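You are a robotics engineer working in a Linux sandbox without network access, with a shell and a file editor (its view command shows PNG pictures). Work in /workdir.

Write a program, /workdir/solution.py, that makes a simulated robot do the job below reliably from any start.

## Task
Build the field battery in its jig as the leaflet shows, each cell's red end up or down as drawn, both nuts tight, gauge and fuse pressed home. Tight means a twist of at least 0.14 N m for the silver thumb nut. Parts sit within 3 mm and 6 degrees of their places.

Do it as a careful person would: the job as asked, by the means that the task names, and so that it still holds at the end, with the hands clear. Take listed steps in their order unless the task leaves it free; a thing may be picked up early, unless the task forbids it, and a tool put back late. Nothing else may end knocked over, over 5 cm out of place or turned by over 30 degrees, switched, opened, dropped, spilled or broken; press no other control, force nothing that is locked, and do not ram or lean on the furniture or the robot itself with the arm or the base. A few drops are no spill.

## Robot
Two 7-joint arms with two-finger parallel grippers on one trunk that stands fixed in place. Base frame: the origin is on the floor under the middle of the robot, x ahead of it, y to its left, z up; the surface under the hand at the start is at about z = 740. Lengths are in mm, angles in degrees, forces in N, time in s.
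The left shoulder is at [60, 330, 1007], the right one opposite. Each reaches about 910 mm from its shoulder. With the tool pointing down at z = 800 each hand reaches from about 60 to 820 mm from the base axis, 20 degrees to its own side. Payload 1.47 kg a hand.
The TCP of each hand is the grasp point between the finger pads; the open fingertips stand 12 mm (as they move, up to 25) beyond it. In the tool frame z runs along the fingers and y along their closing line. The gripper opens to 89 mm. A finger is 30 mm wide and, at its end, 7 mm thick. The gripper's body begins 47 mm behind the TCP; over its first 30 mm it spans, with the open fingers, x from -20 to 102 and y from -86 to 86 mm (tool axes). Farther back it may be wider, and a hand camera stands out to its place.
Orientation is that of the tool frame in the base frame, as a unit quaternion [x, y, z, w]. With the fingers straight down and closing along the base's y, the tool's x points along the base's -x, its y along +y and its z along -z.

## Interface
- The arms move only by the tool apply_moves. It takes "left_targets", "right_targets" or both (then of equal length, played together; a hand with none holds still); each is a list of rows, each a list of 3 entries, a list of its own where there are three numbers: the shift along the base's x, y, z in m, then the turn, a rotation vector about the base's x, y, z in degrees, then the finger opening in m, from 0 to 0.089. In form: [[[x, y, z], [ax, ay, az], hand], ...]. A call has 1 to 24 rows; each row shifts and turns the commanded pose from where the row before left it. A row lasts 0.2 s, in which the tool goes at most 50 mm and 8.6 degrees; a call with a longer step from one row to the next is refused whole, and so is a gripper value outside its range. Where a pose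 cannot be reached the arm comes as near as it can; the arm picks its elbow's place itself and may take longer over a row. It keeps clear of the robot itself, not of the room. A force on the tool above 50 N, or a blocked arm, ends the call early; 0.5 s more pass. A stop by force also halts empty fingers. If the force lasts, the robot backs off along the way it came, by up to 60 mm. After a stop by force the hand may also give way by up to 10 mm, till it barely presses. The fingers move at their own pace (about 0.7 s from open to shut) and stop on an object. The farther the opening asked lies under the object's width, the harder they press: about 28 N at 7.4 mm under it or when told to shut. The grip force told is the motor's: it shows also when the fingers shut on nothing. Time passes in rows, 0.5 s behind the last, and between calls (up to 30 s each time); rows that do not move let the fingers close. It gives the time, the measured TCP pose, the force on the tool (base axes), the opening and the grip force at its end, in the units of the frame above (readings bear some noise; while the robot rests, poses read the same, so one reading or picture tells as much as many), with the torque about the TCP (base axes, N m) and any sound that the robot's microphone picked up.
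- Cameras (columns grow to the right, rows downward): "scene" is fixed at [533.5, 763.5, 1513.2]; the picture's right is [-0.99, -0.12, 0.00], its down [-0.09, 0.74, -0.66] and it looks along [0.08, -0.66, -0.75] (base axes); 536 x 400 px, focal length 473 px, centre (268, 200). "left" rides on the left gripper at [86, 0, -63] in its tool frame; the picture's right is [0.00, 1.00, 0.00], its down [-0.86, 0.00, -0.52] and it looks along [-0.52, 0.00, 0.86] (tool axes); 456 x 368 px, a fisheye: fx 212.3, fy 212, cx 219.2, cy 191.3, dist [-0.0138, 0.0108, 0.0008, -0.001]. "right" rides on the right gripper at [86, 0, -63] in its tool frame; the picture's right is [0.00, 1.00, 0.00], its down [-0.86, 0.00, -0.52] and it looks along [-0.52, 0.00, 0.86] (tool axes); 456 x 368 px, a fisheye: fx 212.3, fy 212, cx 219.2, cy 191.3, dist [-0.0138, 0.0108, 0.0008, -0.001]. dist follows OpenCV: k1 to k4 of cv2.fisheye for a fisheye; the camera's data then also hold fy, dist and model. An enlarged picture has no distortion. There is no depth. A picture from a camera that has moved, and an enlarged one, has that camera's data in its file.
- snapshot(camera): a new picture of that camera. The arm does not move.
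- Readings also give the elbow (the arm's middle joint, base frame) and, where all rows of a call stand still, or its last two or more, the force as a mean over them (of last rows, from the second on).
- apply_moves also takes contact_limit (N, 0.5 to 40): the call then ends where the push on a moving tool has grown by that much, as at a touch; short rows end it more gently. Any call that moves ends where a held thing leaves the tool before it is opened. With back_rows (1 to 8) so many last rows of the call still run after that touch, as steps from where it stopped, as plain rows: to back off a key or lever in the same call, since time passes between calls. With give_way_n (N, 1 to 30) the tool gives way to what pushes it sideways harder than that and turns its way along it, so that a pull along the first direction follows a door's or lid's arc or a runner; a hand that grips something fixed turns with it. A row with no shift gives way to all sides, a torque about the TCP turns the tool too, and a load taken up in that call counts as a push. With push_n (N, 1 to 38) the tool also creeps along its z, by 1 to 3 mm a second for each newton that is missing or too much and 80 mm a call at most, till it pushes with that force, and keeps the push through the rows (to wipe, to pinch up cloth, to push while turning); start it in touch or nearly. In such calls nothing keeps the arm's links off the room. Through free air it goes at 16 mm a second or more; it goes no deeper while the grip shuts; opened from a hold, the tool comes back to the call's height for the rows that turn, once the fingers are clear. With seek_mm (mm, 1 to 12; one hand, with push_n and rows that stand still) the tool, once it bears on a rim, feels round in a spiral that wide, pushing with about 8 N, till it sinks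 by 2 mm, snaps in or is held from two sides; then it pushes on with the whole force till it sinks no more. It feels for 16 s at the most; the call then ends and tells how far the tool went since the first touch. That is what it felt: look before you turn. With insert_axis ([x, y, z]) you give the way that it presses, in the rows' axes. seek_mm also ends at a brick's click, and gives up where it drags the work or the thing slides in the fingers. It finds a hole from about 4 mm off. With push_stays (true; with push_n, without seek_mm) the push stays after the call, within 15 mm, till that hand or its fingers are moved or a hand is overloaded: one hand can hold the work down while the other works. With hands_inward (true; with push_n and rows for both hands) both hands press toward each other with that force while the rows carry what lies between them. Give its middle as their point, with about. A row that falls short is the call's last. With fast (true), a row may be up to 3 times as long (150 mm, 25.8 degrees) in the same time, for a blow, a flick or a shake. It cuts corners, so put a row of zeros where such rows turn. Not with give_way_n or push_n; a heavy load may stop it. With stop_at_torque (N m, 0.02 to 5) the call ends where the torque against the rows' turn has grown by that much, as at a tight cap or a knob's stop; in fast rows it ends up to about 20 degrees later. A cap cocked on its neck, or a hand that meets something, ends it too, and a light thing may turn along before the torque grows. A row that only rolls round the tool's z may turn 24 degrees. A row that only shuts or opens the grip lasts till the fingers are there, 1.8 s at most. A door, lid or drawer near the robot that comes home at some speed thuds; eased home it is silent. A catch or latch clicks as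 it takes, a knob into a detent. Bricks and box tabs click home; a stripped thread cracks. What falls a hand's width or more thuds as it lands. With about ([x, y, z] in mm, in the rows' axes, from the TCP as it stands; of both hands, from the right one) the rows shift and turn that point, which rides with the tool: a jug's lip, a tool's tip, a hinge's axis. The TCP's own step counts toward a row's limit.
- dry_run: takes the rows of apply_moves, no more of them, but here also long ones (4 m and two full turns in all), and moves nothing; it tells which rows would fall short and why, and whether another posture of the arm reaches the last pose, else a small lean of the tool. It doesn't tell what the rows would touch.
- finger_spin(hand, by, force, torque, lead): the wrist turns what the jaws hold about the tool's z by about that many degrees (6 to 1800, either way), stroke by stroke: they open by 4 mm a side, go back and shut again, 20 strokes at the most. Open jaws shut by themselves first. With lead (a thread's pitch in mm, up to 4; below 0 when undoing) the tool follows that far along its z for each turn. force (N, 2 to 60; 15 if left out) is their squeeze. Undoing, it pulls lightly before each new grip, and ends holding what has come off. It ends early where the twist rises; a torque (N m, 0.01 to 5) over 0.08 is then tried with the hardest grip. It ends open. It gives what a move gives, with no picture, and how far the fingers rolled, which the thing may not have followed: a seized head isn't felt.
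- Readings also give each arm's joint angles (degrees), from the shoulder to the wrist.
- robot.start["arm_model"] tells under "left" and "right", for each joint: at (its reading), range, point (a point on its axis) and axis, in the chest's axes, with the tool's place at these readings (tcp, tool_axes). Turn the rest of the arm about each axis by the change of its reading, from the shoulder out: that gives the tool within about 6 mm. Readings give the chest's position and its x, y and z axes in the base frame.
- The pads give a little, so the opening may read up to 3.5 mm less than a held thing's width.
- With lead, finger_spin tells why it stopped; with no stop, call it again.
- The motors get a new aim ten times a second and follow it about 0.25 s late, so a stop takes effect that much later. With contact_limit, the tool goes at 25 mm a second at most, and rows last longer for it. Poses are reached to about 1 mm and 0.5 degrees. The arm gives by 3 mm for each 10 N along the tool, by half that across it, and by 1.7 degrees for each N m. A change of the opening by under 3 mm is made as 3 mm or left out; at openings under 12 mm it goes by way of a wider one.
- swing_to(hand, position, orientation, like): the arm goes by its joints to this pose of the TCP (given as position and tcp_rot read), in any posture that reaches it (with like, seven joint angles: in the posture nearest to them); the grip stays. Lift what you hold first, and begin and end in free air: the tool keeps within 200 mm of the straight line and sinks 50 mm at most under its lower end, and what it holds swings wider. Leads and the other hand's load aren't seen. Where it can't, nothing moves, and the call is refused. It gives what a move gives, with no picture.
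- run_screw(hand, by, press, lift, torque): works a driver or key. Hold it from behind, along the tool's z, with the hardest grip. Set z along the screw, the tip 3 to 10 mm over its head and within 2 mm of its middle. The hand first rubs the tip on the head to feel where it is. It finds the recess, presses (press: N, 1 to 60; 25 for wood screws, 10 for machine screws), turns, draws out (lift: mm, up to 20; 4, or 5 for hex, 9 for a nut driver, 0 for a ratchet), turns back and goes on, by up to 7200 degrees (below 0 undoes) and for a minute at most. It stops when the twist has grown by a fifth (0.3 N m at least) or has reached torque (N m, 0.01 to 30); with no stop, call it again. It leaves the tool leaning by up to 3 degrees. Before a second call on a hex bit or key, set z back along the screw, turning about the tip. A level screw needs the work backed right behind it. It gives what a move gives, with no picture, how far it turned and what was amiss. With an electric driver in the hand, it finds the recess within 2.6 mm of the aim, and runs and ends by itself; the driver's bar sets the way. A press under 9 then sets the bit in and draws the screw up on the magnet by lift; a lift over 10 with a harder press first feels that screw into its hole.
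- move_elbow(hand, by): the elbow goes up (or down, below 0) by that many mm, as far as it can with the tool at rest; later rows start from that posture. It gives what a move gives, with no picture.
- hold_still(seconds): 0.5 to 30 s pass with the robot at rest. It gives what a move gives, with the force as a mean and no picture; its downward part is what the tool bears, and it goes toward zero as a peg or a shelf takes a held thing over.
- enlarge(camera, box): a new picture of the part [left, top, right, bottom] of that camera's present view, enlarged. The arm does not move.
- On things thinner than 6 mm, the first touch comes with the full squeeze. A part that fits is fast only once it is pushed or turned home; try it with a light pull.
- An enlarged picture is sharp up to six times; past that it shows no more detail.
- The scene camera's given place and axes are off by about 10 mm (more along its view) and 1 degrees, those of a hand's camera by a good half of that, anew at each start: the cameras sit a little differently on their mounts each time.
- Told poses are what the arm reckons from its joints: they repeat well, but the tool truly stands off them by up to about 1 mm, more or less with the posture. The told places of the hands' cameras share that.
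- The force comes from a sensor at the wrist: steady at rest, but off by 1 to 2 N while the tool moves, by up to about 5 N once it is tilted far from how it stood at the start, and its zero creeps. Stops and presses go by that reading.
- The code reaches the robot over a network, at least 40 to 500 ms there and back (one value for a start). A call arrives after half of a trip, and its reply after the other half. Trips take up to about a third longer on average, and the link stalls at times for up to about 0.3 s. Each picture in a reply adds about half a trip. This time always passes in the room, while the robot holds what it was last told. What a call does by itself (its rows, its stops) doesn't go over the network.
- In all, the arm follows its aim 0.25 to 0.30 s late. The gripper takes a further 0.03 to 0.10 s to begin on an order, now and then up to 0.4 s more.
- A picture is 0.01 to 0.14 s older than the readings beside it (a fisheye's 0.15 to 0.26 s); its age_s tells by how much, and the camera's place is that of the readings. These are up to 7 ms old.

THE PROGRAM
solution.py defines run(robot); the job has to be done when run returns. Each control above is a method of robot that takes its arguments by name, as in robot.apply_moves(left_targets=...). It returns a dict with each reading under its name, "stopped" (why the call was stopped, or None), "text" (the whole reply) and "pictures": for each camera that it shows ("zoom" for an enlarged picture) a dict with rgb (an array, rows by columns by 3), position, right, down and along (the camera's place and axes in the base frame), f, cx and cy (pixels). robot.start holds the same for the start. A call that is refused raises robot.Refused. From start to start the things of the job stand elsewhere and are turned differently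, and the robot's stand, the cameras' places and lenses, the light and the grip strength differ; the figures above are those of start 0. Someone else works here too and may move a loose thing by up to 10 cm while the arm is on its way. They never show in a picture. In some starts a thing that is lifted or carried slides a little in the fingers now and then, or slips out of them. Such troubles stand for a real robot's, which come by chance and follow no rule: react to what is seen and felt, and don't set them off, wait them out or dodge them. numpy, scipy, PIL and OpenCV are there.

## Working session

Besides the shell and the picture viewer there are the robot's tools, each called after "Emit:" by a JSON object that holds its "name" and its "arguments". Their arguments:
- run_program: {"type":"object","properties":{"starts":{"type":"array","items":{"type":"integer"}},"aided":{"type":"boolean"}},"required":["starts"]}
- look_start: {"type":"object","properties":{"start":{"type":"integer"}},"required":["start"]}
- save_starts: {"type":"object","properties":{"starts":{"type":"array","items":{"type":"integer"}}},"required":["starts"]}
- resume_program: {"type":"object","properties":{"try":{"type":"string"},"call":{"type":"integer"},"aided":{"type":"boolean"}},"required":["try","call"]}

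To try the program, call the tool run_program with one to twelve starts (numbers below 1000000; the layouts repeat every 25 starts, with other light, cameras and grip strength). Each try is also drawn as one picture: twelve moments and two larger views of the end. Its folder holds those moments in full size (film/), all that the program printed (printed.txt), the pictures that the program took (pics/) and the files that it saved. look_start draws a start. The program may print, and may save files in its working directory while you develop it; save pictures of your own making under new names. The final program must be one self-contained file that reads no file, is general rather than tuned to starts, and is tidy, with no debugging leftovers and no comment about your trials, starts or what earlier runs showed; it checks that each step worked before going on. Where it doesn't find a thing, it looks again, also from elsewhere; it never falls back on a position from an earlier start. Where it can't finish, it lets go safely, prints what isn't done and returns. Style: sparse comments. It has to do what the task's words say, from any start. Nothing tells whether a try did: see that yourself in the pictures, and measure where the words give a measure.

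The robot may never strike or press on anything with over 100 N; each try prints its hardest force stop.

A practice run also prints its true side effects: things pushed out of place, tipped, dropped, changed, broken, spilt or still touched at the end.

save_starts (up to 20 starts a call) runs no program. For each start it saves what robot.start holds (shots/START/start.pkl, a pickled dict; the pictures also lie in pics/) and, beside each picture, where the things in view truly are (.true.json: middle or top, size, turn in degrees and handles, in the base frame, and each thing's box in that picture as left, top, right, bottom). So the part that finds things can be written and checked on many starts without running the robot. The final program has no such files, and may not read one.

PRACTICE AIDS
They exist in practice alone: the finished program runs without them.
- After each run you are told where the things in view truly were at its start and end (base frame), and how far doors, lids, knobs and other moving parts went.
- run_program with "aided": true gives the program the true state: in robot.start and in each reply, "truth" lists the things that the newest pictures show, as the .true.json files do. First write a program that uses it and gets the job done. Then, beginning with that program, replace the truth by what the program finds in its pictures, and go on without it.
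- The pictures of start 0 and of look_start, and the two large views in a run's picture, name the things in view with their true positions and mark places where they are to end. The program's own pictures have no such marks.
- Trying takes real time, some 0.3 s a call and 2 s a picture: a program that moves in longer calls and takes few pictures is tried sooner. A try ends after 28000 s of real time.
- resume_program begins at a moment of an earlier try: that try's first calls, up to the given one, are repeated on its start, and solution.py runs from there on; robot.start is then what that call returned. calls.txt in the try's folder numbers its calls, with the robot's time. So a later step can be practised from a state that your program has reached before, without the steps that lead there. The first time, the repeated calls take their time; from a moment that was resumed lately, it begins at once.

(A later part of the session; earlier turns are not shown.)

```bash
cd /workdir && cat src/c_parts.py src/d_arm.py
```

```text
# ---------------------------------------------------------------- the parts

TABLE = 740.0
STUD = 86.0
CUPS = [(36.0 * i, 31.0 * j) for i in (-1.5, -0.5, 0.5, 1.5) for j in (0.5, -0.5)]
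UPRIGHT, OVERTURNED = np.eye(3), rot([180, 0, 0])
ON_SIDE, ON_END = rot([90, 0, 0]), rot([0, 90, 0])


class Kind:
    """A part in its own axes: z up and from 0, as it sits in the battery (a cell with its red end up)."""

    def __init__(self, name, shape, size, colour=None, turns=2, marks=(), rests=(UPRIGHT,), patch=None):
        self.name, self.shape, self.size, self.colour = name, shape, np.array(size, float), colour
        self.turns, self.marks, self.rests = turns, marks, rests
        self.middle = Z * size[2] / 2
        self.patch = np.array(patch or (self.middle, size), float)
        self.low, self.high = (np.array([f(s, 0) for s in shape.solids]) for f in (np.min, np.max))
        self.cloud = np.concatenate(shape.solids)

    def resting(self, rest, x, y, yaw, level=TABLE):
        R = rot([0, 0, yaw]) @ rest
        return Pose(np.array([x, y, level + abs(R[2]) @ self.size / 2]) - R @ self.middle, R)

    def likenesses(self):
        return [flat(0, 0, 0, 360 * i / self.turns) for i in range(self.turns)]


def jig_kind():
    s = Shape().rect(0, 0, 7.1, 199, 61).rect(0, 0, 7.1, 226, 84).solid(0, 0, 226, 84, 0, 7)
    for x, y in CUPS:
        s.circle(x, y, 21, 13.1).circle(x, y, 21, 9.35).circle(x, y, 8.3, 6.25).tube(x, y, 13.1, 8, 21, 9.35, False)
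    for x in (-STUD, STUD):
        s.tube(x, 0, 6.85, 8, 59).circle(x, 0, 59, 6.85).tube(x, 0, 2.45, 59, 108).circle(x, 0, 108, 2.0)
    return Kind("jig", s, (226, 84, 21), marks=[((-86, -20, 16), "yellow")])


def cell_kind():
    s = Shape(1.5).tube(0, 0, 9.05, 0.5, 64.1)
    for z, r in ((0, 7.1), (0.6, 9.08), (52.5, 9.05), (64, 9.1), (64.75, 4.45), (65, 3.1)):
        s.circle(0, 0, z, r)
    marks = []
    for d in (X, Y, -X, -Y):
        marks += [(6.7 * d + 64.1 * Z, "red"), (9.1 * d + 58 * Z, "red"), (3 * d - 0.1 * Z, "grey")]
        marks += [(9.1 * d + z * Z, "teal") for z in (8, 25, 42)]
    return Kind("cell", s, (18, 18, 65), "cell", 24, marks, (UPRIGHT, OVERTURNED, ON_END))


def frame_kind():
    s = Shape().solid(0, 0, 158, 58, 0, 6)
    for x, y in CUPS:
        s.circle(x, y, 13.2, 13.2).circle(x, y, 13.2, 9.6)
    for x in (-STUD, STUD):
        s.circle(x, 0, 13.2, 2.7).circle(x, 0, 13.2, 8.4).tube(x, 0, 8.4, 0, 13.2, 2.7, False)
    for x, size in ((-54, 27), (54, 27), (0, 63)):
        s.rect(x, 0, 17.2, size, 58).rect(x, 0, 17.2, size - 3, 55)
        for j in (-1, 1):
            s.solid(x, j * 28.25, size, 1.5, 0, 17.2).solid(x + j * (size / 2 - 0.75), 0, 1.5, 58, 0, 17.2)
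    return Kind("frame", s, (160, 58, 17.2), "orange", marks=[((x, 0, 13.2), "orange") for x in (-91.5, 91.5)])


def block_kind(colour, length):
    s, size = Shape(1.5).box(0, 0, length + 0.1, 52.1, 0.3, 13.8), (length, 52, 14)
    marks = [((x, y, 14), colour) for x in (-7, 7) for y in (-16, 16)] + [((0, y, 14), "bright") for y in (-3, 3) if length < 30]
    if colour == "black":
        return Kind("black block", s, size, "bright", 2, marks, patch=((0, 0, 14), (10, 5, 0)))
    return Kind(colour + " block", s, size, colour, 2, marks)


def lid_kind():
    s = Shape().box(0, 0, 196, 44, 0, 9.1).box(-36, 0, 18, 5.6, 9.1, 17).rect(-36, 0, 17, 16, 3.2)
    for j in (-1, 1):
        s.circle(j * STUD, 0, 9.1, 2.8).box(22, 8 * j, 26.5, 5.3, 9.1, 17.3).rect(22, 8 * j, 17.3, 23.8, 3)
    marks = [((x, y, 17.2), "red") for x in (-42, -36, -30) for y in (-2, 2)]
    return Kind("lid", s, (196, 44, 9.1), "red", 1, marks, patch=((-36, 0, 13), (19, 9, 8)))


def nut_kind():
    s = Shape(1.0).tube(0, 0, 10.7, 0, 12, 2.8)
    for z in (0, 12):
        s.circle(0, 0, z, 10.7).add(*Shape(0.3).circle(0, 0, z, 2.8).edges(Z))
    return Kind("nut", s, (21.4, 21.4, 12), "bright", 24, [((0, 0, z), "black") for z in (0, 12)])


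def gauge_kind():
    s = Shape(1.0).box(0, 0, 39.7, 25.3, 5.7, 18).rect(-5, 0, 18.2, 24.2, 12.2).circle(14.1, 0, 19, 3.03)
    s.solid(0, 8, 22, 2, 0, 6).solid(0, -8, 22, 2, 0, 6)
    return Kind("gauge", s, (40, 26, 18), "green", 1, [((14.1, 0, 19), "bright")])


def fuse_kind():
    s = Shape(1.0).box(0, 0, 18.8, 4.5, 6.5, 19.4)
    for x in (-4.6, 4.6):
        s.solid(x, 0, 5.4, 0.8, 0, 6.5).line([x - 2.7, 0, 0], [x + 2.7, 0, 0])
        s.line([x - 2.7, 0, 0], [x - 2.7, 0, 6.5]).line([x + 2.7, 0, 0], [x + 2.7, 0, 6.5])
    marks = [((x, y, z), "yellow") for x in (-6, 6) for y in (-3, 3) for z in (10, 17)]
    marks += [((x, y, 2), "grey") for x in (-4.7, 4.7) for y in (-0.5, 0.5)]
    return Kind("fuse", s, (19, 6, 20), "yellow", 2, marks, (ON_SIDE,), ((0, 0, 13), (19, 6, 13)))


def rack_kind():
    s = Shape().box(0, 0, 83, 155, 0, 6)
    for x in (-24, 24):
        for y in (-60, -20, 20, 60):
            s.circle(x, y, 21, 13).circle(x, y, 21, 10.5).tube(x, y, 13, 6, 21, 10.5, False)
    return Kind("rack", s, (83, 155, 6), "bright")


def tray_kind():
    s = Shape().box(0, 0, 60, 100, 0, 4).box(0, 25, 33, 29, 4, 12).box(0, -29, 25, 13, 4, 12)
    return Kind("tray", s, (60, 100, 4), "pink", 1)


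JIG, CELL, FRAME, LID, NUT = jig_kind(), cell_kind(), frame_kind(), lid_kind(), nut_kind()
RED, BLUE, BLACK = block_kind("red", 23), block_kind("blue", 59), block_kind("black", 23)
GAUGE, FUSE, RACK, TRAY = gauge_kind(), fuse_kind(), rack_kind(), tray_kind()
LEAFLET = Kind("leaflet", Shape(8.0).box(0, 1, 420, 2, 0, 297), (420, 2, 297))
COUNTS = {FRAME: 1, LID: 1, BLUE: 1, RED: 1, GAUGE: 1, FUSE: 1, CELL: 8, BLACK: 1, NUT: 2}


class Thing:
    """`propped` if it has come to rest on or against other things."""

    def __init__(self, kind, pose, propped=False):
        self.kind, self.pose, self.propped = kind, pose, propped

    @property
    def middle(self):
        return self.pose @ self.kind.middle

    @property
    def extent(self):
        return abs(self.pose.R) @ self.kind.size

    @property
    def levelled(self):
        """Its pose, turned about its middle so that the axis nearest to the vertical stands upright."""
        up = self.pose.R[:, abs(self.pose.R[2]).argmax()]
        up = up * np.sign(up[2])
        return Pose(self.middle, rot(unit(np.cross(up, Z)) * between(up, Z))) @ Pose(-self.middle) @ self.pose

    @property
    def cloud(self):
        return self.pose @ self.kind.cloud

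    @property
    def bottom(self):
        k = self.kind
        return self.pose.p[2] + np.minimum(k.low * self.pose.R[2], k.high * self.pose.R[2]).sum(1).min()

    def gap(self, points, far=25.0):
        """Distance from this thing's boxes to the nearest of the points."""
        low, high, p = self.kind.low, self.kind.high, self.pose.inv @ points
        p = p[np.all((p > low.min(0) - far) & (p < high.max(0) + far), 1), None]
        return min(far, np.sqrt((np.maximum(low - p, p - high).clip(0) ** 2).sum(-1).min(initial=far ** 2)))


def tip_depth(opening):
    """How far the fingertips stand beyond the TCP."""
    return np.sqrt(3600 - (opening / 2 - 7) ** 2) - 35


@cache
def hand_kind(opening, whole=True):
    """The gripper (if whole, with its camera and the wrist) as boxes in the tool's axes."""
    s, w, t = Shape(5.0), opening / 2, tip_depth(opening)
    for j in (-1, 1):
        s.solid(0, j * (w + 3.5), 32, 7, t - 40, t).solid(0, j * (w + 10), 18, 7, t - 46, t - 6)
        s.solid(0, j * (w + 13), 28, 14, t - 56, t - 38).solid(0, j * (w + 24), 28, 22, t - 64, t - 47)
        s.solid(0, j * (w + 32), 28, 28, t - 84, t - 57)
    s.solid(0, 0, 52, 104, -70, -44)
    if whole:
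        s.solid(0, 0, 74, 108, -150, -70).solid(-44, 0, 28, 60, -120, -80).solid(0, 0, 92, 92, -290, -150)
        s.solid(94, 0, 40, 44, -92, -58).solid(60, 0, 60, 24, -135, -85)
    return Kind("hand", s, (0, 0, 0))


def fingers_kind(opening):
    """The edges of the fingertips that the hand's camera sees."""
    s, w, t = Shape(1.0), opening / 2, tip_depth(opening)
    for j in (-1, 1):
        s.solid(0, j * (w + 4), 28, 5, t - 38, t - 3)
        s.line([-14.5, j * w, t - 6], [-14.5, j * w, t - 35]).line([-11, j * w, t - 1.4], [13, j * w, t - 1.4])
        s.line([15.9, j * (w + 7), t - 3], [15.9, j * (w + 7), t - 15])
        for z in (t - 2.45, t - 39.8):
            s.line([15.9, j * (w + 3), z], [15.9, j * (w + 6.4), z])
    return Kind("fingers", s, (0, 0, 0))

# ---------------------------------------------------------------- the arms

OPEN = 89.0
REACH = 642.0
CAMERA = Pose([86.2, 0, -63.1], rot([0, -31.1, 0]) @ rot([0, 0, 90]))


class Trouble(Exception):
    pass


class Refusal(Trouble):
    pass


class Astray(Trouble):
    """A part is not where it should be; `places` are where to look for it."""

    def __init__(self, message, kind, places):
        super().__init__(message)
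        self.kind, self.places = kind, places


def is_level(pose):
    """Whether the tool points nearly sideways."""
    return between(pose.R[:, 2], -Z) > 75


class Link:
    """Passes calls to the robot and keeps the newest readings."""

    def __init__(self, robot):
        self.robot, self.state = robot, dict(robot.start)

    def call(self, name, **arguments):
        try:
            reply = getattr(self.robot, name)(**arguments)
        except self.robot.Refused as refusal:
            raise Refusal(f"{name} was refused: {refusal}")
        if "left_position" in reply:
            self.state = reply
        return reply


class Arm:
    def __init__(self, link, side):
        self.link, self.side = link, side
        self.sign = 1 if side == "left" else -1
        start = link.robot.start
        model = start["arm_model"][side]
        chest = Pose(start["chest position"], Rotation.from_matrix(np.array(start["chest axes"]).T).as_matrix())
        self.q_ref = np.array(model["at"])
        self.low, self.high = np.array(model["range"]).T
        self.points, self.axes = chest @ model["point"], unit(np.array(model["axis"]) @ chest.R.T)
        self.tcp_ref = chest @ Pose(model["tcp"], Rotation.from_matrix(np.array(model["tool_axes"]).T).as_matrix())
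        self.shoulder = self.points[0]
        self.camera, self.lens = CAMERA, start["pictures"][side]
        self.opening = OPEN
        self.load = None
        self.aim = self.pose

    def reading(self, name):
        return np.array(self.link.state[f"{self.side}_{name}"], float)

    @property
    def pose(self):
        return Pose(self.reading("position"), Rotation.from_quat(self.reading("tcp_rot")).as_matrix())

    @property
    def joints(self):
        return self.reading("joint angles")

    @property
    def width(self):
        return float(self.reading("gripper_width"))

    @property
    def force(self):
        return self.reading("mean force" if self.side + "_mean force" in self.link.state else "wrist_force")

    def carried(self, pose=None):
        return Thing(self.load.kind, (pose or self.pose) @ self.load.hold.inv)

    def forward(self, q):
        turns = Rotation.from_rotvec(self.axes * np.radians(q - self.q_ref)[:, None]).as_matrix()
        R, t, points, axes = np.eye(3), np.zeros(3), np.empty((7, 3)), np.empty((7, 3))
        for i in range(7):
            points[i], axes[i] = R @ self.points[i] + t, R @ self.axes[i]
            t = t + R @ (self.points[i] - turns[i] @ self.points[i])
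            R = R @ turns[i]
        return Pose(t, R) @ self.tcp_ref, points, axes

    def stretch(self, pose):
        """Least distance from the shoulder to the wrist's centre; the arm is straight at 649."""
        s = pose.inv @ self.shoulder + [0, 0, 247]
        return float(np.hypot(np.hypot(s[0], s[1]) - 76, s[2]))

    def attitude(self, pose):
        """The tool's lean from the vertical (a rotation vector), and its twist from camera-outward."""
        lean = unit(np.cross(-Z, pose.R[:, 2])) * between(-Z, pose.R[:, 2])
        return lean, wrap(azimuth(rot(-lean) @ pose.R[:, 0]) - azimuth(pose.p - self.shoulder))

    def within_reach(self, pose):
        return 200 < self.stretch(pose) < REACH and abs(self.attitude(pose)[1]) < 160

    def wrist(self, q):
        return self.forward(q)[1][5]

    def solve(self, pose, liked):
        q = liked.copy()
        for i in range(40):
            now, points, axes = self.forward(q)
            error = np.r_[(pose.p - now.p) / 300, np.radians(rotvec(pose.R @ now.R.T))]
            if i > 8 and norm(error) < 1e-3:
                return q
            J = np.r_[np.cross(axes, now.p - points).T / 300, axes.T]
            Ji = J.T @ np.linalg.inv(J @ J.T + 1e-4 * np.eye(6))
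            step = np.degrees(Ji @ error) + (i < 8) * 0.4 * (np.eye(7) - Ji @ J) @ (liked - q)
            q = np.clip(q + step * min(1, 25 / max(abs(step).max(), 1e-9)), self.low + 10, self.high - 10)
        return None

    def posture(self, pose):
        """Joint angles that reach the pose with the elbow up and the wrist above the fingers, or None."""
        heading = azimuth(pose.p - 247 * pose.R[:, 2] - self.shoulder)
        lean = np.degrees(np.arcsin(np.clip(pose.R[:, 2] @ rot([0, 0, heading]) @ X, -1, 1)))
        twist = self.sign * self.attitude(pose)[1]
        for roll, bend in ((0, 65 - lean), (-120, 70), (120, 70))[:3 if is_level(pose) else 1]:
            q = self.solve(pose, np.array([-self.sign * heading, 20, 0, 95, roll, bend, twist - roll]))
            if q is not None and self.wrist(q)[2] > pose.p[2]:
                return q
        return None

    def glide(self, a, b):
        """Poses on the way from a to b that never wind the wrist past its end."""
        (lean_a, twist_a), (lean_b, twist_b) = self.attitude(a), self.attitude(b)
        head_a, head_b = azimuth(a.p - self.shoulder), azimuth(b.p - self.shoulder)
        turn = twist_b - twist_a + wrap(head_b - head_a)
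        n = int(max(norm(b.p - a.p) / 40, np.hypot(norm(lean_b - lean_a), turn) / 7.5)) + 1
        return [Pose(a.p + s * (b.p - a.p), rot(lean_a + s * (lean_b - lean_a)) @ tool(a.p, head_a + twist_a + s * turn).R)
                for s in np.arange(1, n + 1) / n]

    def rows(self, path, step=45.0, turn=8.4):
        rows, at = [], self.aim
        for goal in path:
            d, w = goal.p - at.p, rotvec(goal.R @ at.R.T)
            n = int(max(norm(d) / step, norm(w) / turn)) + 1
            rows += [[(d / n / 1000).tolist(), (w / n).tolist(), self.opening / 1000]] * n
            at = goal
        return rows

    def still(self, n):
        return [[[0, 0, 0], [0, 0, 0], self.opening / 1000]] * n

    def play(self, rows, loaded=False, **options):
        """Run the rows and keep track of the commanded pose; a loaded arm does not stand at it."""
        for i in range(0, len(rows), 24):
            reply = self.link.call("apply_moves", **{self.side + "_targets": rows[i:i + 24]}, **options)
            for shift, turn, _ in rows[i:i + 24]:
                self.aim = Pose(self.aim.p + 1000 * np.array(shift), rot(turn) @ self.aim.R)
            if reply["stopped"] or "push_n" in options:
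                self.aim = self.pose
                break
            if not loaded:
                off = self.aim.inv @ self.pose
                self.aim = self.aim.nudged(np.r_[off.p, rotvec(off.R)] * (0.25 if self.at(self.aim, 1.5) else 1))
        self.check_grip()
        return reply

    def check_grip(self):
        if self.load:
            part, before = self.carried(), self.load.last_held
            self.load.last_held = part.middle
            if self.width < self.load.width - 3:
                self.load = None
                raise Astray(f"the {part.kind.name} slipped out of the fingers", part.kind, [part.middle, before])

    def move(self, *path, step=45.0, rest=0, **options):
        return self.play(self.rows(path, step) + self.still(rest), **options)

    def at(self, pose, within=3.0):
        return norm(self.pose.p - pose.p) < within and norm(rotvec(self.pose.R @ pose.R.T)) < within

    def grip(self, opening):
        self.opening = float(np.clip(opening, 0, OPEN))
        self.play(self.still(1), loaded=True)

    def close_on(self, width):
        """Grip hard; true if the fingers meet something of that width."""
        self.grip(width - 12)
        self.play(self.still(2), loaded=True)
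        return abs(self.width - width + 1) < 3

    def bear_down(self, force, deepest):
        """Push straight down with this force, yielding sideways, then ease off; true if the force came."""
        self.play(self.still(3), loaded=True)
        free, push = self.force, np.zeros(3)
        for _ in range(20):
            if push[2] < force and self.pose.p[2] > deepest:
                self.move(self.aim.shifted([*0.25 * push[:2], -np.clip(0.3 * (force - push[2]), 1, 3)]), rest=3, loaded=True)
                push = self.force - free
                log(f"{self.pose.p[2] - deepest:.1f}:{push[2]:.0f}/{norm(push[:2]):.0f}")
        self.move(self.pose, step=4, rest=2, loaded=True)
        return push[2] >= force

    def is_anchored(self, force):
        """Try what the fingers hold with a light pull."""
        start = self.pose
        self.move(start, rest=2, loaded=True)
        held = self.move(start.shifted(Z * 2.5 * force), step=0.5, loaded=True, contact_limit=force)["stopped"]
        self.move(start, loaded=True)
        return bool(held)

    def let_go(self, opening):
        self.load = None
        self.grip(opening)

    def swing_way(self, posture):
        """The tool's poses as the joints go straight to this posture."""
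        return [self.forward(q)[0] for q in np.linspace(self.joints, posture, 25)]

    def swing(self, pose, posture):
        stages = np.linspace(self.joints, posture, int(abs(posture - self.joints).max() / 150) + 2)[1:-1]
        for goal, q in [(self.forward(q)[0], q) for q in stages] + [(pose, posture)]:
            self.link.call("swing_to", hand=self.side, position=goal.p.tolist(),
                           orientation=Rotation.from_matrix(goal.R).as_quat().tolist(), like=q.tolist())
            self.aim = self.pose
            self.check_grip()

    def view(self, picture):
        return View(picture, self.pose @ self.camera, [Thing(hand_kind(round(self.width + 1), False), self.pose)])

    def snapshot(self):
        return self.view(self.link.call("snapshot", camera=self.side)["pictures"][self.side])

    def zoom(self, points, margin=6):
        """An enlarged picture that holds these points as far as the camera sees them."""
        h, w = self.lens["rgb"].shape[:2]
        uv = np.clip(self.view(self.lens).project(np.atleast_2d(points)), 20, [w - 20, h - 20])
        middle, half = (uv.min(0) + uv.max(0)) / 2, np.maximum((uv.max(0) - uv.min(0)) / 2 + margin, 35)
        box = np.clip(np.r_[middle - half, middle + half], 0, [w, h, w, h])
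        return self.view(self.link.call("enlarge", camera=self.side, box=[int(round(b)) for b in box])["pictures"]["zoom"])
```

```bash
cd /workdir && cat src/e_find.py
```

```text
# ---------------------------------------------------------------- finding things

BENCH = ((-490, 350), (-300, 240))


def settle(views, thing, slack, reaches=(6, 4, 3, 2, 2), covers=(), axes=UPRIGHT):
    """Fit the thing's pose to the edges in the views; `slack` is how far it may be off along and about `axes`."""
    start, pivot = thing.pose, Pose(thing.middle, axes)
    x, free = np.zeros(6), np.flatnonzero(slack)

    def placed(x):
        return pivot.nudged(x * slack) @ pivot.inv @ start

    for reach in reaches:
        matches, weights = [], []
        for view in views:
            P, uv, normal = visible_edges(view, thing, covers)
            if len(P):
                offset, weight = match_edges(view, uv, normal, reach)
                matches.append((view, P, uv + normal * offset[:, None], normal))
                weights.append(weight)
        if not matches:
            break

        def misfit(x):
            return np.concatenate([((v.project(placed(x) @ P) - uv) * n).sum(1) for v, P, uv, n in matches])

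        e, step = misfit(x), np.zeros(len(free))
        J = np.array([(misfit(x + 1e-3 * np.eye(6)[i]) - e) / 1e-3 for i in free]).T
        for _ in range(6):
            w = 0.3 * np.concatenate(weights) / (1 + ((e + J @ step) / (0.3 * reach)) ** 2)
            step = -np.linalg.solve(J.T @ (J * w[:, None]) + np.eye(len(free)), J.T @ (w * e) + x[free])
        x[free] += step
        thing.pose = placed(x)
    return thing


def agreement(views, thing, covers=(), within=1.0):
    """The share of the thing's visible edges that the pictures show."""
    hits = [[0.0] * 5]
    for view in views:
        P, uv, normal = visible_edges(view, thing, covers)
        if len(P):
            offset, weight = match_edges(view, uv, normal, 3)
            hits.append((abs(offset) < within) * np.clip(2.5 * weight, 0, 1))
    return float(np.mean(np.concatenate(hits)))


def markings(views, thing, covers=()):
    """How well the thing's coloured marks show where they should."""
    shown = []
    for view in views:
        for point, colour in thing.kind.marks:
            p = thing.pose @ [point]
            uv = view.project(p)
            if view.inside(uv)[0] and view.unhidden(p, [thing, *covers])[0]:
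                shown.append(view.sample(view.colours[colour], uv)[0])
    return float(np.mean(shown)) if shown else 0.5


def grid(x, y, z, cell):
    return np.stack(np.meshgrid(np.arange(*x, cell), np.arange(*y, cell), [z], indexing="ij"), -1)[:, :, 0]


def outline(lx, ly, yaw, cell, rounded=False):
    """A small map of the distance outside a rectangle or circle, and of the side (0 to 3) each point is on."""
    s = np.arange(-(n := int(np.hypot(lx, ly) / 2 / cell + 20 / cell)), n + 1) * cell
    p = np.stack(np.meshgrid(s, s, indexing="ij"), -1) @ rot([0, 0, yaw])[:2, :2]
    dx, dy = abs(p[..., 0]) - lx / 2, abs(p[..., 1]) - ly / 2
    side = np.where(dx > dy, p[..., 0] > 0, 2 + (p[..., 1] > 0))
    return np.linalg.norm(p, axis=-1) - lx / 2 if rounded else np.maximum(dx, dy), side


def mean_over(image, mask):
    return cv2.filter2D(image, -1, mask.astype(np.float32) / mask.sum(), borderType=cv2.BORDER_CONSTANT)


def spot_jig(view, near=(600, 0), half=520, cell=3.0, yaws=range(-180, 0, 3)):
    """The wooden ring round a dark middle, with a score."""
    places = grid(*((c - half - 130, c + half + 130) for c in near[:2]), TABLE + 7, cell)
    uv = view.project(places)
    rgb = view.sample(view.rgb, uv).astype(np.float32) * view.inside(uv)[..., None]
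    warm = np.log((rgb[..., 0] + 15) / (rgb[..., 2] + 15)).clip(-0.3, 0.8)
    found = []
    for yaw in yaws:
        d, side = outline(212, 72, yaw, cell)
        ring = np.minimum(*(mean_over(warm, (abs(d) < 4) & (side == i)) for i in (2, 3)))
        score = ring - np.maximum(mean_over(warm, d < -9), mean_over(warm, abs(d - 14) < 4))
        k = np.unravel_index(score.argmax(), score.shape)
        found.append((float(score[k]), flat(*places[k][:2], TABLE, yaw)))
    return max(found, key=lambda f: f[0])


def take_grey(view, jig):
    """Set the view's white balance from the bare table in it."""
    uv = view.project(jig @ grid((-480, 310), (-280, 120), 0, 5.0)).reshape(-1, 2)
    rgb = view.sample(view.rgb, uv[view.inside(uv)]).astype(float) + 1
    plain = (rgb.max(1) < 1.45 * rgb.min(1)) & (rgb.min(1) > 35)
    if plain.sum() > 20:
        view.grey = np.median(rgb[plain], axis=0)
    return view


def spot_leaflet(views, jig):
    """The pale sheet that leans behind the jig."""
    x, y = np.meshgrid(np.arange(-260, 261, 10), np.arange(70, 280, 5))
    places = np.stack([x, y, 0 * x], -1).reshape(-1, 1, 3)
    along = np.linspace(-200, 200, 14)
    inner = [[a, 0, 6] for a in along] + [[a, 0, h] for a in (-204, 204) for h in (20, 50, 80)]
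    outer = [[a, -8, 0] for a in along] + [[a, 0, h] for a in (-222, 222) for h in (20, 50, 80)]
    found = []
    for yaw in range(-40, 41, 2):
        R, score = rot([0, 0, yaw]) @ rot([-30, 0, 0]), 0
        for view in views:
            a, b = (view.project(jig @ (places + np.array(p) @ R.T)) for p in (inner, outer))
            step = view.sample(view.colours["bright"], a) - view.sample(view.colours["bright"], b)
            score = score + (step * view.inside(a) * view.inside(b)).mean(1)
        found.append((score.max(), jig @ Pose(places[score.argmax(), 0], R)))
    return Thing(LEAFLET, max(found, key=lambda f: f[0])[1])


def colour_plan(views, colour, places, heights, covers):
    """How much of the colour shows over each place; tall things count most where seen from the side."""
    total, count = 0, 1e-6
    for view in views:
        free = view.uncovered(covers)
        for h in heights:
            p = places + Z * h
            uv, ray = view.project(p), p - view.pose.p
            weight = view.inside(uv) * view.sample(free, uv) * (ray @ view.pose.R[:, 2] > 20)
            distance = np.linalg.norm(ray, axis=-1)
            if len(heights) > 1:
                weight = weight * (view.f[0] / distance) ** 2 * np.clip(np.hypot(*ray.T[:2]).T / distance - 0.25, 0.01, 0.3)
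            else:
                weight = weight * (view.f[0] * ray[..., 2] / distance ** 2) ** 4
            total, count = total + weight * view.sample(view.colours[colour], uv), count + weight
    return np.where(count > 2e-6, total / count, 0.35 * (colour == "black")).astype(np.float32)


def height_under(point, things):
    """How far the rack or the tray raises what stands at this point."""
    under = [t for t in things if t.kind in (RACK, TRAY) and np.all(abs(t.pose.inv @ point)[:2] < t.kind.size[:2] / 2)]
    return max([t.kind.size[2] for t in under], default=0.0)


def candidates(views, kind, rest, region, covers, taken, most, cell=2.0):
    """Poses in which the kind's colour fills the outline of its coloured patch, with scores."""
    frame, xs, ys = region
    places = frame @ grid(xs, ys, 0, cell)
    lx, ly, lz = abs(rest) @ kind.patch[1]
    level = (kind.resting(rest, 0, 0, 0, 0) @ kind.patch[0])[2]
    rounded = kind.turns > 2 and abs(rest[2, 2]) > 0.5
    plan = colour_plan(views, kind.colour, places, np.linspace(6, lz - 4, 6) if lz > 40 else [level + 0.3 * lz],
                       [c for c in covers if c.kind not in (RACK, TRAY)])
    yaws, scores = [0] if rounded else np.arange(0, 180, 4 if lx > 100 else 10), []
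    for yaw in yaws:
        d, side = outline(lx, ly, yaw, cell, rounded)
        round_it = np.sort([mean_over(plan, (abs(d - 6) < 2.5) & (side == i)) for i in range(4)], 0)
        scores.append(mean_over(plan, d < -1) - (round_it[2] + round_it[3]) / 2)
    score, turn = np.max(scores, 0), np.argmax(scores, 0)
    found = []
    while len(found) < most and score.max() > 0.04:
        k = np.unravel_index(score.argmax(), score.shape)
        pose = kind.resting(rest, 0, 0, frame.yaw + yaws[turn[k]])
        pose = pose.shifted((places[k] - pose @ kind.patch[0]) * [1, 1, 0] + Z * height_under(places[k], covers))
        if not any(overlap(Thing(kind, pose), other) for other in taken):
            found.append((float(score[k]), pose))
        score[np.linalg.norm(places - places[k], axis=-1) < min(20, 0.5 * min(lx, ly) + 7)] = 0
    return found


def sweep(view, thing, turns, span, covers=(), axes=UPRIGHT):
    """Turn the thing about the last of the axes and shift it along the others, to where its edges are strongest."""
    pivot, start, best = Pose(thing.pose @ thing.kind.patch[0], axes), thing.pose, (-1, thing.pose)
    pixel = norm(view.pose.p - pivot.p) / view.f[0]
    step = max(1.5 * pixel, span / 7)
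    shifts = grid((-span, span + 0.01), (-span, span + 0.01), 0, step).reshape(-1, 1, 3) @ axes.T
    for turn in turns:
        thing.pose = pivot.nudged([0, 0, 0, 0, 0, turn]) @ pivot.inv @ start
        P, _, normal = visible_edges(view, thing, covers)
        if len(P) > 5:
            some = slice(None, None, len(P) // 150 + 1)
            uv, across = view.project(thing.pose @ P[some] + shifts), normal[some] * step / pixel
            change = view.sample(view.tone, uv + across) - view.sample(view.tone, uv - across)
            strength = np.sqrt(np.minimum(np.linalg.norm(change, axis=-1), 0.5)).mean(1)
            if strength.max() > best[0]:
                best = (strength.max(), thing.pose.shifted(shifts[strength.argmax(), 0]))
    thing.pose = best[1]
    return thing


def as_seen(view, thing):
    """A copy of the thing's kind whose edges are those that the view shows of it."""
    P, uv, normal = visible_edges(view, thing)
    offset, weight = match_edges(view, uv, normal, 6)
    axes = view.pose.R[:, :2].T @ thing.pose.R
    pixel = (view.pose.inv @ thing.pose @ P)[:, 2] / view.f[0]
    points, tangents = P + (normal * (offset * pixel)[:, None]) @ axes, np.c_[normal[:, 1], -normal[:, 0]] @ axes
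    kind = copy(thing.kind)
    kind.shape = Shape().add(points[weight > 0.4], tangents[weight > 0.4])
    return kind


class Load:
    """A part in the fingers; `hold` is the tool's pose in the part's axes."""

    def __init__(self, arm, thing, view):
        self.arm, self.kind, self.width = arm, thing.kind, arm.width
        self.hold, self.look = thing.pose.inv @ arm.pose, as_seen(view, thing)
        self.down, self.last_held = -arm.pose.R[2], thing.middle

    def check(self, view):
        """Follow the part if it has slid between the pads; true if the picture shows how it is held."""
        tcp = self.arm.pose
        held, axes = tcp @ self.hold.inv, tcp.R @ ON_SIDE

        def merit(part):
            moved = norm(part.middle - held @ self.kind.middle) + norm(rotvec(part.pose.R @ held.R.T)) / 3
            return agreement([view], part, (), 1.5) - 0.01 * min(moved, 8)

        def best_of(poses):
            fits = [settle([view], Thing(self.look, pose), (1, 1, 0.1, 0.1, 0.1, 1.5), (6, 4, 3, 2), (), axes) for pose in poses]
            return max(fits, key=merit)

        def slid(part, drops, turns):
            ways = [-Z] + [tcp.R @ self.down] * int(between(tcp.R @ self.down, -Z) > 10)
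            pivots = [tcp.nudged([0, 0, 0, 0, turn, 0]) @ tcp.inv for turn in turns]
            return [part.pose.shifted(way * drop) for way in ways for drop in drops] + [pivot @ part.pose for pivot in pivots]

        best = before = Thing(self.look, held)
        for drops, turns in ((np.arange(-3, 9, 0.75), range(-12, 13, 2)), (np.arange(-9, 30, 0.75), range(-30, 31, 2))):
            if merit(best) < 0.85:
                best = max(best, best_of(slid(before, drops, turns)), key=merit)
        log(f"m{merit(before):.2f}")
        if merit(best) > merit(before) + 0.1:
            log("SLID", round(merit(best), 2), (tcp.R.T @ (best.middle - held @ self.kind.middle)).round(1), rotvec(tcp.R.T @ best.pose.R @ self.hold.R).round())
            self.hold = best.pose.inv @ tcp
        return merit(best) > 0.5


def seeing(views, point, most=3):
    """The sharpest views of this point, one from each standpoint."""
    good = []
    for v in sorted(views, key=lambda v: norm(v.pose.p - point) / v.f[0]):
        fresh = all(norm(v.pose.p - other.pose.p) > 20 for other in good)
        if fresh and v.inside(v.project(point), 15) and (v.pose.inv @ point)[2] > 20 and v.unhidden(point[None])[0]:
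            good.append(v)
    return good[:most]


def find(views, kind, region, covers, most=1, taken=()):
    """Up to `most` things of this kind, the surest first."""
    found = []
    for rest in kind.rests:
        for score, pose in candidates(views, kind, rest, region, covers, taken, 2 * most + (8 if kind is BLACK else 3)):
            shown = seeing(views, pose @ kind.middle)
            if not shown:
                continue
            rounded = kind.turns > 2 and rest is not ON_END
            turns = [0] if rounded else np.arange(-30, 31, 1.5) if kind in (LID, BLACK) else np.arange(-10, 11, 2.5)
            for half in (0, 180) if kind.turns == 1 or abs(rest[2, 2]) < 0.5 else (0,):
                thing = sweep(shown[0], Thing(kind, pose), np.add(turns, half), 7 if kind in (CELL, BLACK) else 4, covers)
                settle(shown[:1], thing, (5, 5, 0.3 if kind.size[0] > 100 else 1.5, 0, 0, 5), (4, 3, 2), covers)
                fit, marks = agreement(shown[:1], thing, covers, 1.3), markings(shown[:2], thing, covers)
                found.append((fit + score + 0.5 * marks, thing, shown))
    things = []
    for sure, thing, shown in sorted(found, key=lambda f: -f[0]):
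        if sure > 1.25 and len(things) < most and not any(overlap(thing, other) for other in [*things, *taken]):
            log(f"{kind.name[:3]}{sure:.2f}")
            level = TABLE + height_under(thing.middle, covers) + thing.extent[2] / 2
            sight = shown[0].pose.p - thing.middle
            thing.pose = thing.pose.shifted(sight / sight[2] * (level - thing.middle[2]))
            things.append(thing)
    return things


def other_way_round(view, thing, covers):
    """The thing with its ends exchanged, if the view shows it so; else None."""
    kind = thing.kind
    turn = rot([0, 0, 180]) if kind.turns == 1 else OVERTURNED
    turned = Thing(kind, thing.pose @ Pose(kind.patch[0] - turn @ kind.patch[0], turn))
    settle([view], turned, (2, 2, 0, 0, 0, 2), (4, 3, 2), covers)
    as_is, reversed_ = (agreement([view], t, covers, 1.5) + markings([view], t, covers) for t in (thing, turned))
    log(f"r{as_is - reversed_:.2f}")
    return turned if reversed_ > as_is + 0.1 else None


def overlap(a, b):
    """Whether the middle of either lies over the other."""
    def over(a, b):
        p = b.pose.inv @ np.r_[a.middle[:2], b.middle[2]] - b.kind.middle
        return np.all(abs(p) < b.kind.size / 2 + 4)

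    return over(a, b) or over(b, a)
```

```bash
cd /workdir && cat src/f_plan.py src/g_bench.py
```

```text
# ---------------------------------------------------------------- planning grasps

TRAVEL = TABLE + 128
PAD = grid((-15.5, 16), (0, 1), 0, 1.0) + np.arange(-30, 0.1)[:, None] * Z
TILTS = (-30, -20, -10, -5, 0, 5, 10, 15, 20, 30, 40, 45, 50, 60, 70)
NEVER = float("inf")


def hand(pose, opening):
    return Thing(hand_kind(round(opening)), pose)


def stands_round(thing):
    return thing.kind.turns > 2 and abs(thing.pose.R[2, 2]) > 0.7


class Grasp:
    """`hold` is the tool's pose in the part's axes."""

    def __init__(self, hold, width, cost):
        self.hold, self.width, self.cost = hold, width, cost


def grasps(thing):
    """Ways to pinch the thing as it lies, with the tool leaning about the fingers' closing line."""
    kind, pose, found = thing.kind, thing.levelled, []
    up = int(abs(pose.R[2]).argmax())
    height, level = kind.size[up], [i for i in range(3) if i != up]
    depths = {min(height - 1.0, d) for d in (28, 21, 15, 11, 8)}
    offsets = (0, -9, 9, -12, 12, -15, 15, -18, 18) if up != 2 else (0,)
    for i, j in [level] if stands_round(thing) else [level, level[::-1]]:
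        width = kind.size[i]
        bulge = height / 2 + 1 if kind.turns > 2 and j == 2 else 0
        for side in () if width > 66 else (90,) if stands_round(thing) else (90, -90):
            yaw = azimuth(pose.R[:, i]) + side
            ahead = rot([0, 0, yaw]) @ X
            for tilt in TILTS:
                R = tool([0, 0, 0], yaw, tilt).R
                pad = (PAD.reshape(-1, 3) + Z * tip_depth(width)) @ R.T
                low = pad[:, 2].min()
                for depth in depths:
                    along = pad[pad[:, 2] < low + depth - bulge] @ ahead
                    for offset in offsets if len(along) else ():
                        touch = along[abs(along - along.mean() + offset) < kind.size[j] / 2]
                        if len(touch) > 24:
                            p = thing.middle + ahead * (offset - along.mean()) + Z * (height / 2 - depth - low)
                            cost = 0.04 * abs(tilt) + 0.03 * abs(offset) + 25 / np.sqrt(len(touch)) + 0.5 * (tilt < 0)
                            found.append(Grasp(pose.inv @ Pose(p, R), width, cost))
    return found


def raised(pose, part=None):
    """The pose straight above at which the hand, and the part it holds, clear the whole bench."""
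    bottom = min(hand(pose, 20).bottom, NEVER if part is None else part.bottom)
    return pose.shifted(Z * max(25.0, TRAVEL - bottom))


class Station:
    """A place where a part is picked up or put down, and what stands round it."""

    def __init__(self, thing, others, likenesses, spare):
        self.thing, self.spare = thing, spare
        self.poses = [thing.pose @ turn for turn in likenesses]
        cloud = np.concatenate([other.cloud for other in others])
        self.cloud = cloud[np.linalg.norm(cloud - thing.middle, axis=1) < 380]
        self.bottom = thing.bottom

    def strain(self, arm, pose):
        if pose.R[2, 2] > 0.02 or arm.stretch(pose) > REACH or (pose @ CAMERA.p)[2] < self.thing.middle[2] + 40:
            return NEVER
        if is_level(pose) and pose.p[2] < TABLE + 100:
            return NEVER
        top = pose.shifted(Z * (TRAVEL - self.bottom))
        stretch, twist = max(arm.stretch(pose), arm.stretch(top)), arm.attitude(pose)[1]
        if stretch > REACH or arm.stretch(pose) < 260 or abs(twist) > 155:
            return NEVER
        return 0.05 * max(0.0, stretch - 600) + (twist / 100) ** 2

    def crowding(self, pose, width):
        """What the nearness of other things costs, and the opening that goes with it."""
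        floor = hand(pose, width).bottom - TABLE
        best = (NEVER, width)
        for spare, cost in zip(self.spare, (0, 0.7, 1.4)) if floor > 0.3 else ():
            opening = min(OPEN, width + 2 * spare)
            gap = hand(pose, width).gap(self.cloud, 10)
            for lift in (0, 20, 45):
                gap = min(gap, hand(pose.shifted(Z * lift), opening).gap(self.cloud, 10)) if gap > 0.4 else 0
            if gap > 0.4:
                best = min(best, (cost + 5 / gap - 0.5, opening))
            if gap > 6:
                break
        return best

    def admits_arm(self, arm, pose):
        """Whether the arm gets to the pose with its wrist clear of the bench."""
        posture = arm.posture(pose)
        if posture is None:
            return False
        wrist = arm.wrist(posture)
        return wrist[2] > TABLE + 95 and np.linalg.norm(self.cloud - wrist, axis=1).min(initial=NEVER) > 75

    def options(self, arm, grasp):
        options = [(self.strain(arm, pose @ grasp.hold), k) for k, pose in enumerate(self.poses)]
        return sorted(option for option in options if option[0] < NEVER)

    def best(self, arm, grasp, options, limit):
        """The cheapest Stop for this grasp, if one costs less than the limit."""
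        best = None
        for strain, k in options:
            if strain >= limit:
                break
            pose = self.poses[k] @ grasp.hold
            cost, opening = self.crowding(pose, grasp.width)
            if strain + cost < limit and self.admits_arm(arm, pose):
                best, limit = Stop(self.poses[k], opening, strain + cost), strain + cost
        return best


class Stop:
    """The part's pose at a station, in the turn that suits the hand, and how far the fingers open there."""

    def __init__(self, part, opening, cost):
        self.part, self.opening, self.cost = part, opening, cost


class Plan:
    def __init__(self, arm, grasp, stops):
        self.arm, self.grasp, self.stops = arm, grasp, stops
        self.cost = grasp.cost + sum(stop.cost for stop in stops)


def cheapest(arms, holds, stations, limit=30.0):
    """The best arm and grasp that serve all the stations."""
    ranked = []
    for arm in arms:
        for grasp in holds:
            options = []
            for station in stations:
                if all(options):
                    options.append(station.options(arm, grasp))
            if all(options):
                ranked.append((grasp.cost + sum(o[0][0] for o in options), arm, grasp, options))
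    best = None
    for least, arm, grasp, options in sorted(ranked, key=lambda r: r[0]):
        if least >= limit:
            break
        stops, slack = [], limit - least
        for station, choice in zip(stations, options):
            stop = station.best(arm, grasp, choice, slack + choice[0][0])
            if stop is None:
                break
            stops.append(stop)
            slack -= stop.cost - choice[0][0]
        else:
            best = Plan(arm, grasp, stops)
            limit = best.cost
    return best


def pick_station(thing, others):
    return Station(thing, others, thing.kind.likenesses() if stands_round(thing) else [Pose()], (8, 5, 3))


def place_station(thing, others):
    return Station(thing, others, thing.kind.likenesses(), (4, 2.2))


def meeting(giver, hold_a, taker, hold_b, point):
    """A pose of a cell in mid-air, and the taker's hold on it, that both hands reach without touching."""
    def ranked(arm, poses):
        costs = [(0.02 * norm(arm.attitude(p)[0]) + (arm.attitude(p)[1] / 90) ** 2 + 0.05 * max(0, arm.stretch(p) - 590), k)
                 for k, p in enumerate(poses) if arm.within_reach(p) and arm.stretch(p) > 300 and p.R[2, 2] < 0.2]
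        return sorted(costs)[:6]

    found, turns = [], CELL.likenesses()
    toward_giver = np.sign((hold_a.p - CELL.middle)[2])
    for swing in (-30, -15, 0, 15, 30):
        for pitch in (-20, 0, 20):
            R = rot([0, 0, giver.sign * toward_giver * 90 + swing]) @ rot([0, 90 + pitch, 0])
            poses = [Pose(point - R @ CELL.middle, R) @ turn for turn in turns]
            for cost_a, a in ranked(giver, [p @ hold_a for p in poses]):
                for cost_b, b in ranked(taker, [p @ hold_b for p in poses]):
                    found.append((cost_a + cost_b, poses[a], poses[b]))
    for _, a, b in sorted(found, key=lambda f: f[0])[:200]:
        giving, taking = hand(a @ hold_a, 34), hand(b @ hold_b, 34)
        if taking.gap(giving.cloud) > 7 and all(arm.posture(h.pose) is not None for arm, h in ((giver, giving), (taker, taking))):
            return a, b
    return None


def poking(arms, point, obstacle):
    """The arm and the pose with the least lean in which the shut fingers bear on the point from above."""
    for tilt in range(0, 61, 5):
        found, tip = [], [-14.5 * (tilt > 0), 0, tip_depth(0)]
        for arm in arms:
            R = tool(point, azimuth(point - arm.shoulder), tilt).R
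            pose = Pose(point - R @ tip, R)
            if 280 < arm.stretch(pose) and max(arm.stretch(pose), arm.stretch(raised(pose))) < REACH - 15:
                if hand(pose, 0).gap(obstacle) > 8 and arm.posture(pose) is not None:
                    found.append((arm, pose))
        if found:
            return min(found, key=lambda f: f[0].stretch(f[1]))
    raise Trouble("no hand can press there")

# ---------------------------------------------------------------- knowing the bench

SPOTS = ((0, -180), (220, -160), (220, 80), (-210, -170), (-380, -110), (-290, 90))


def facing(arm, eye, target, roll):
    """A tool pose whose camera looks at the target from `eye`, or from as near to it as the arm gets."""
    for _ in range(40):
        d = unit(target - eye)
        R = rot(unit(np.cross(-Z, d)) * between(-Z, d)) @ tool(eye, azimuth(eye - arm.shoulder) + roll, 20).R
        pose = Pose(eye - R @ CAMERA.p, R)
        if 280 < arm.stretch(pose) < REACH - 25:
            break
        eye = eye + 15 * unit((eye - arm.shoulder) * [1, 1, 0]) * np.sign(400 - arm.stretch(pose))
    return pose


def square(frame, x, y, half_x, half_y, heights=(0,)):
    return frame @ [[x + i * half_x, y + j * half_y, z] for i in (-1, 1) for j in (-1, 1) for z in heights]


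def calibrate(arm):
    """Learn where the camera truly sits from its view of the open fingers; true if they show clearly."""
    kind, tcp, slack = fingers_kind(arm.width), arm.pose, (8, 8, 8, 1, 1, 1)
    views = [arm.zoom(tcp @ points) for points in (kind.cloud, *kind.shape.solids)]
    for view in views:
        view.fingers = []
    camera = views[0].pose
    rough = [sweep(views[0], Thing(kind, tcp.shifted(depth * camera.R[:, 2])), [0], 18, (), camera.R) for depth in range(-26, 27, 2)]
    fingers = max(rough, key=lambda f: agreement(views[:1], settle(views[:1], f, slack, (6, 4, 3, 2), (), tcp.R)))
    settle(views, fingers, slack, axes=tcp.R)
    log("cal", round(agreement(views, fingers), 2), CAMERA.inv @ fingers.pose.inv @ camera)
    if agreement(views, fingers) < 0.82:
        return False
    arm.camera = fingers.pose.inv @ camera
    return True


def parking_place(arm):
    return tool([260, arm.sign * 630, 1120], arm.sign * 50)


class Bench:
    """Where everything stands, and the ways of the two arms between it."""

    def __init__(self, robot):
        self.link = Link(robot)
        self.arms = [Arm(self.link, "right"), Arm(self.link, "left")]
        self.frame = self.jig = self.leaflet = self.lost = None
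        self.fixed, self.loose, self.built = [], [], []

    def other(self, arm):
        return self.arms[arm is self.arms[0]]

    def handiest(self, point):
        return min(self.arms, key=lambda arm: abs(norm((point - arm.shoulder)[:2]) - 500))

    def things(self, but=None):
        return [t for t in self.fixed + self.built + self.loose if t is not but]

    def clear(self, arm, path, margin):
        """Whether the hand and its load keep away from the leaflet and the other hand along the path."""
        other = self.other(arm)
        cloud = np.concatenate([t.cloud for t in (self.leaflet, hand(other.pose, other.width)) if t])
        moving = [hand(pose, arm.width) for pose in path] + [arm.carried(pose) for pose in path if arm.load]
        return all(thing.gap(cloud) >= margin for thing in moving)

    def headroom(self, arm, pose):
        return min(t.bottom for t in [hand(pose, 20)] + ([arm.carried(pose)] if arm.load else [])) - TRAVEL

    def above(self, arm, pose, headroom=0.0):
        return pose.shifted(Z * max(0.0, headroom - self.headroom(arm, pose)))

    def drawn_back(self, arm, pose, by):
        return pose.shifted(by * (0.4 * Z - unit(self.frame.R[:, 1] + unit((pose.p - arm.shoulder) * [1, 1, 0]))))

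    def rise(self, arm):
        top = self.above(arm, arm.pose)
        if not arm.at(top, 1):
            arm.move(top, step=20)

    def glide_over(self, arm, goal):
        """Go by rows, round the leaflet and the other hand."""
        for first, last in ((0, 0), (70, 0), (0, 70), (70, 70), (140, 140), (210, 210), (-70, -70)):
            stops = [arm.pose, self.drawn_back(arm, arm.pose, first), self.drawn_back(arm, goal, last), goal]
            legs = [arm.glide(a, b) for a, b, wanted in zip(stops, stops[1:], (first, True, last)) if wanted]
            path = [self.above(arm, pose) for leg in legs for pose in leg]
            if all(map(arm.within_reach, path[:-1])) and self.clear(arm, path[:-1], 8):
                return arm.move(*path, goal, rest=2)

    def swing_over(self, arm, goal):
        """Go by the joints, well above the bench, which also brings the elbow up."""
        def aloft(pose):
            poses = [self.drawn_back(arm, self.above(arm, pose, 60), by) for by in (0, 70, 150)]
            return [p for p in poses if 260 < arm.stretch(p) < REACH - 10]

        for start in aloft(arm.pose):
            if not arm.at(start):
                arm.move(start)
            for end in aloft(goal):
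                posture = arm.posture(end)
                way = [] if posture is None else arm.swing_way(posture)
                if way and min(self.headroom(arm, pose) for pose in way) > 10 and self.clear(arm, way, 24):
                    try:
                        arm.swing(end, posture)
                    except Refusal:
                        log("REFUSED")
                        continue
                    return arm.move(goal, rest=2)
        log("NOSWING")

    def travel(self, arm, goal, alone=True):
        """Go over the bench to a pose in free air."""
        if alone:
            self.park(self.other(arm))
        self.rise(arm)
        awkward = any(norm(p.p - parking_place(arm).p) < 10 or is_level(p) for p in (arm.pose, goal)) or abs(arm.joints[2]) > 60
        for way in (self.swing_over, self.glide_over) if awkward and not arm.at(goal, 20) else (self.glide_over, self.swing_over):
            way(arm, goal)
            if arm.at(goal) and arm.wrist(arm.joints)[2] > goal.p[2] - 15:
                return
        raise Trouble(f"the {arm.side} hand does not get to its place")

    def park(self, arm):
        if not arm.at(parking_place(arm), 10):
            self.travel(arm, parking_place(arm), False)

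    def hover(self, arm, x, y, z, tilt):
        pose = tool([x, arm.sign * y, z], 0, tilt)
        with suppress(Refusal):
            arm.swing(pose, arm.posture(pose))
        arm.play(arm.still(4))

    def calibrate_cameras(self):
        for arm in self.arms:
            for x, y in ((560, 200), (560, 420), (620, 150)):
                self.hover(arm, x, y, 1010, 35)
                if calibrate(arm):
                    break
            else:
                raise Trouble(f"the {arm.side} camera does not show its fingers clearly")

    def look_from(self, arm, eye, target, roll=0.0):
        """Turn the camera on the target, as far as the arm gets there."""
        pose = facing(arm, self.frame @ eye, self.frame @ target, roll)
        if arm.posture(pose) is not None:
            with suppress(Trouble):
                self.travel(arm, pose)

    def find_jig(self):
        """Set the bench's frame on the jig; returns close views of it and wide ones round it."""
        for x, y in ((420, 300), (480, 150), (330, 480)):
            for arm in self.arms:
                self.hover(arm, x, y, 1080, 31)
            score, rough = max((spot_jig(arm.snapshot()) for arm in self.arms), key=lambda f: f[0])
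            log("jig", round(score, 2))
            if score < 0.18:
                continue
            self.frame, arm, views, wide = rough, self.handiest(rough.p), [], []
            for aside in (130, 0, -130):
                self.look_from(arm, (aside, -110, 270), (0, 0, 0))
                views.append(arm.zoom(square(rough, 0, 0, 120, 50, (0, 60))))
                wide += [arm.snapshot()] if aside else []
            jig = Thing(JIG, spot_jig(views[1], rough.p, 60, 1.5, rough.yaw + np.arange(-8, 9))[1])
            self.frame = settle(views, jig, (5, 5, 0, 0, 0, 2), (8, 6, 4, 3, 3, 3)).pose
            log(round(agreement(views, jig, (), 2), 2), self.frame)
            if agreement(views, jig, (), 2) > 0.55:
                return [take_grey(view, self.frame) for view in views], [take_grey(view, self.frame) for view in wide]
        raise Trouble("no jig is to be seen")

    def bench_views(self, spots, aside=0.0):
        """Pictures of spots on the bench, each from above and aslant."""
        views = []
        for arm in sorted(self.arms, key=lambda arm: arm.at(parking_place(arm), 10)):
            for x, y in (spot for spot in spots if self.handiest(self.frame @ [*spot, 0]) is arm):
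                side = np.copysign(1, x)
                for dx, dy, z, roll in ((aside, -70, 340, 0), (aside - 190 * side, -130 - abs(aside), 300, 70 * side)):
                    self.look_from(arm, (x + dx, y + dy, z), (x, y, 0), roll)
                    views.append(take_grey(arm.zoom(square(self.frame, x, y, 150, 125), 0), self.frame))
        return views

    def survey(self):
        self.calibrate_cameras()
        views, wide = self.find_jig()
        self.jig = max((Thing(JIG, self.frame @ turn) for turn in JIG.likenesses()), key=lambda jig: markings(views, jig))
        self.leaflet = spot_leaflet(wide, self.frame)
        self.fixed = [self.jig, self.leaflet]
        views += self.bench_views(SPOTS)
        for kind in (RACK, TRAY):
            self.fixed += find(views, kind, (self.frame, *BENCH), self.fixed, 1, [self.jig])
        for kind in COUNTS:
            self.take_stock(views, kind)
        self.search()

    def missing(self, kind):
        return COUNTS[kind] - sum(t.kind is kind for t in self.loose + self.built)

    def take_stock(self, views, kind, region=BENCH):
        """Look in the views for those of this kind that are not accounted for."""
        if self.missing(kind):
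            self.loose += find(views, kind, (self.frame, *region), self.fixed + self.built, self.missing(kind),
                               [self.jig] + self.loose)

    def search(self):
        """Go over the whole bench again, from other places, while any part is missing."""
        for aside in (60, -60):
            if any(map(self.missing, COUNTS)):
                log("\nsearch")
                views, self.loose = self.bench_views(SPOTS, aside), []
                for kind in COUNTS:
                    self.take_stock(views, kind)

    def look_round(self, thing):
        """Look for a thing round the place where it was last."""
        x, y, _ = self.frame.inv @ thing.middle
        half = 125 + thing.kind.size.max() / 2
        self.take_stock(self.bench_views([(x, y)]), thing.kind, ((x - half, x + half), (y - half, y + half)))
```

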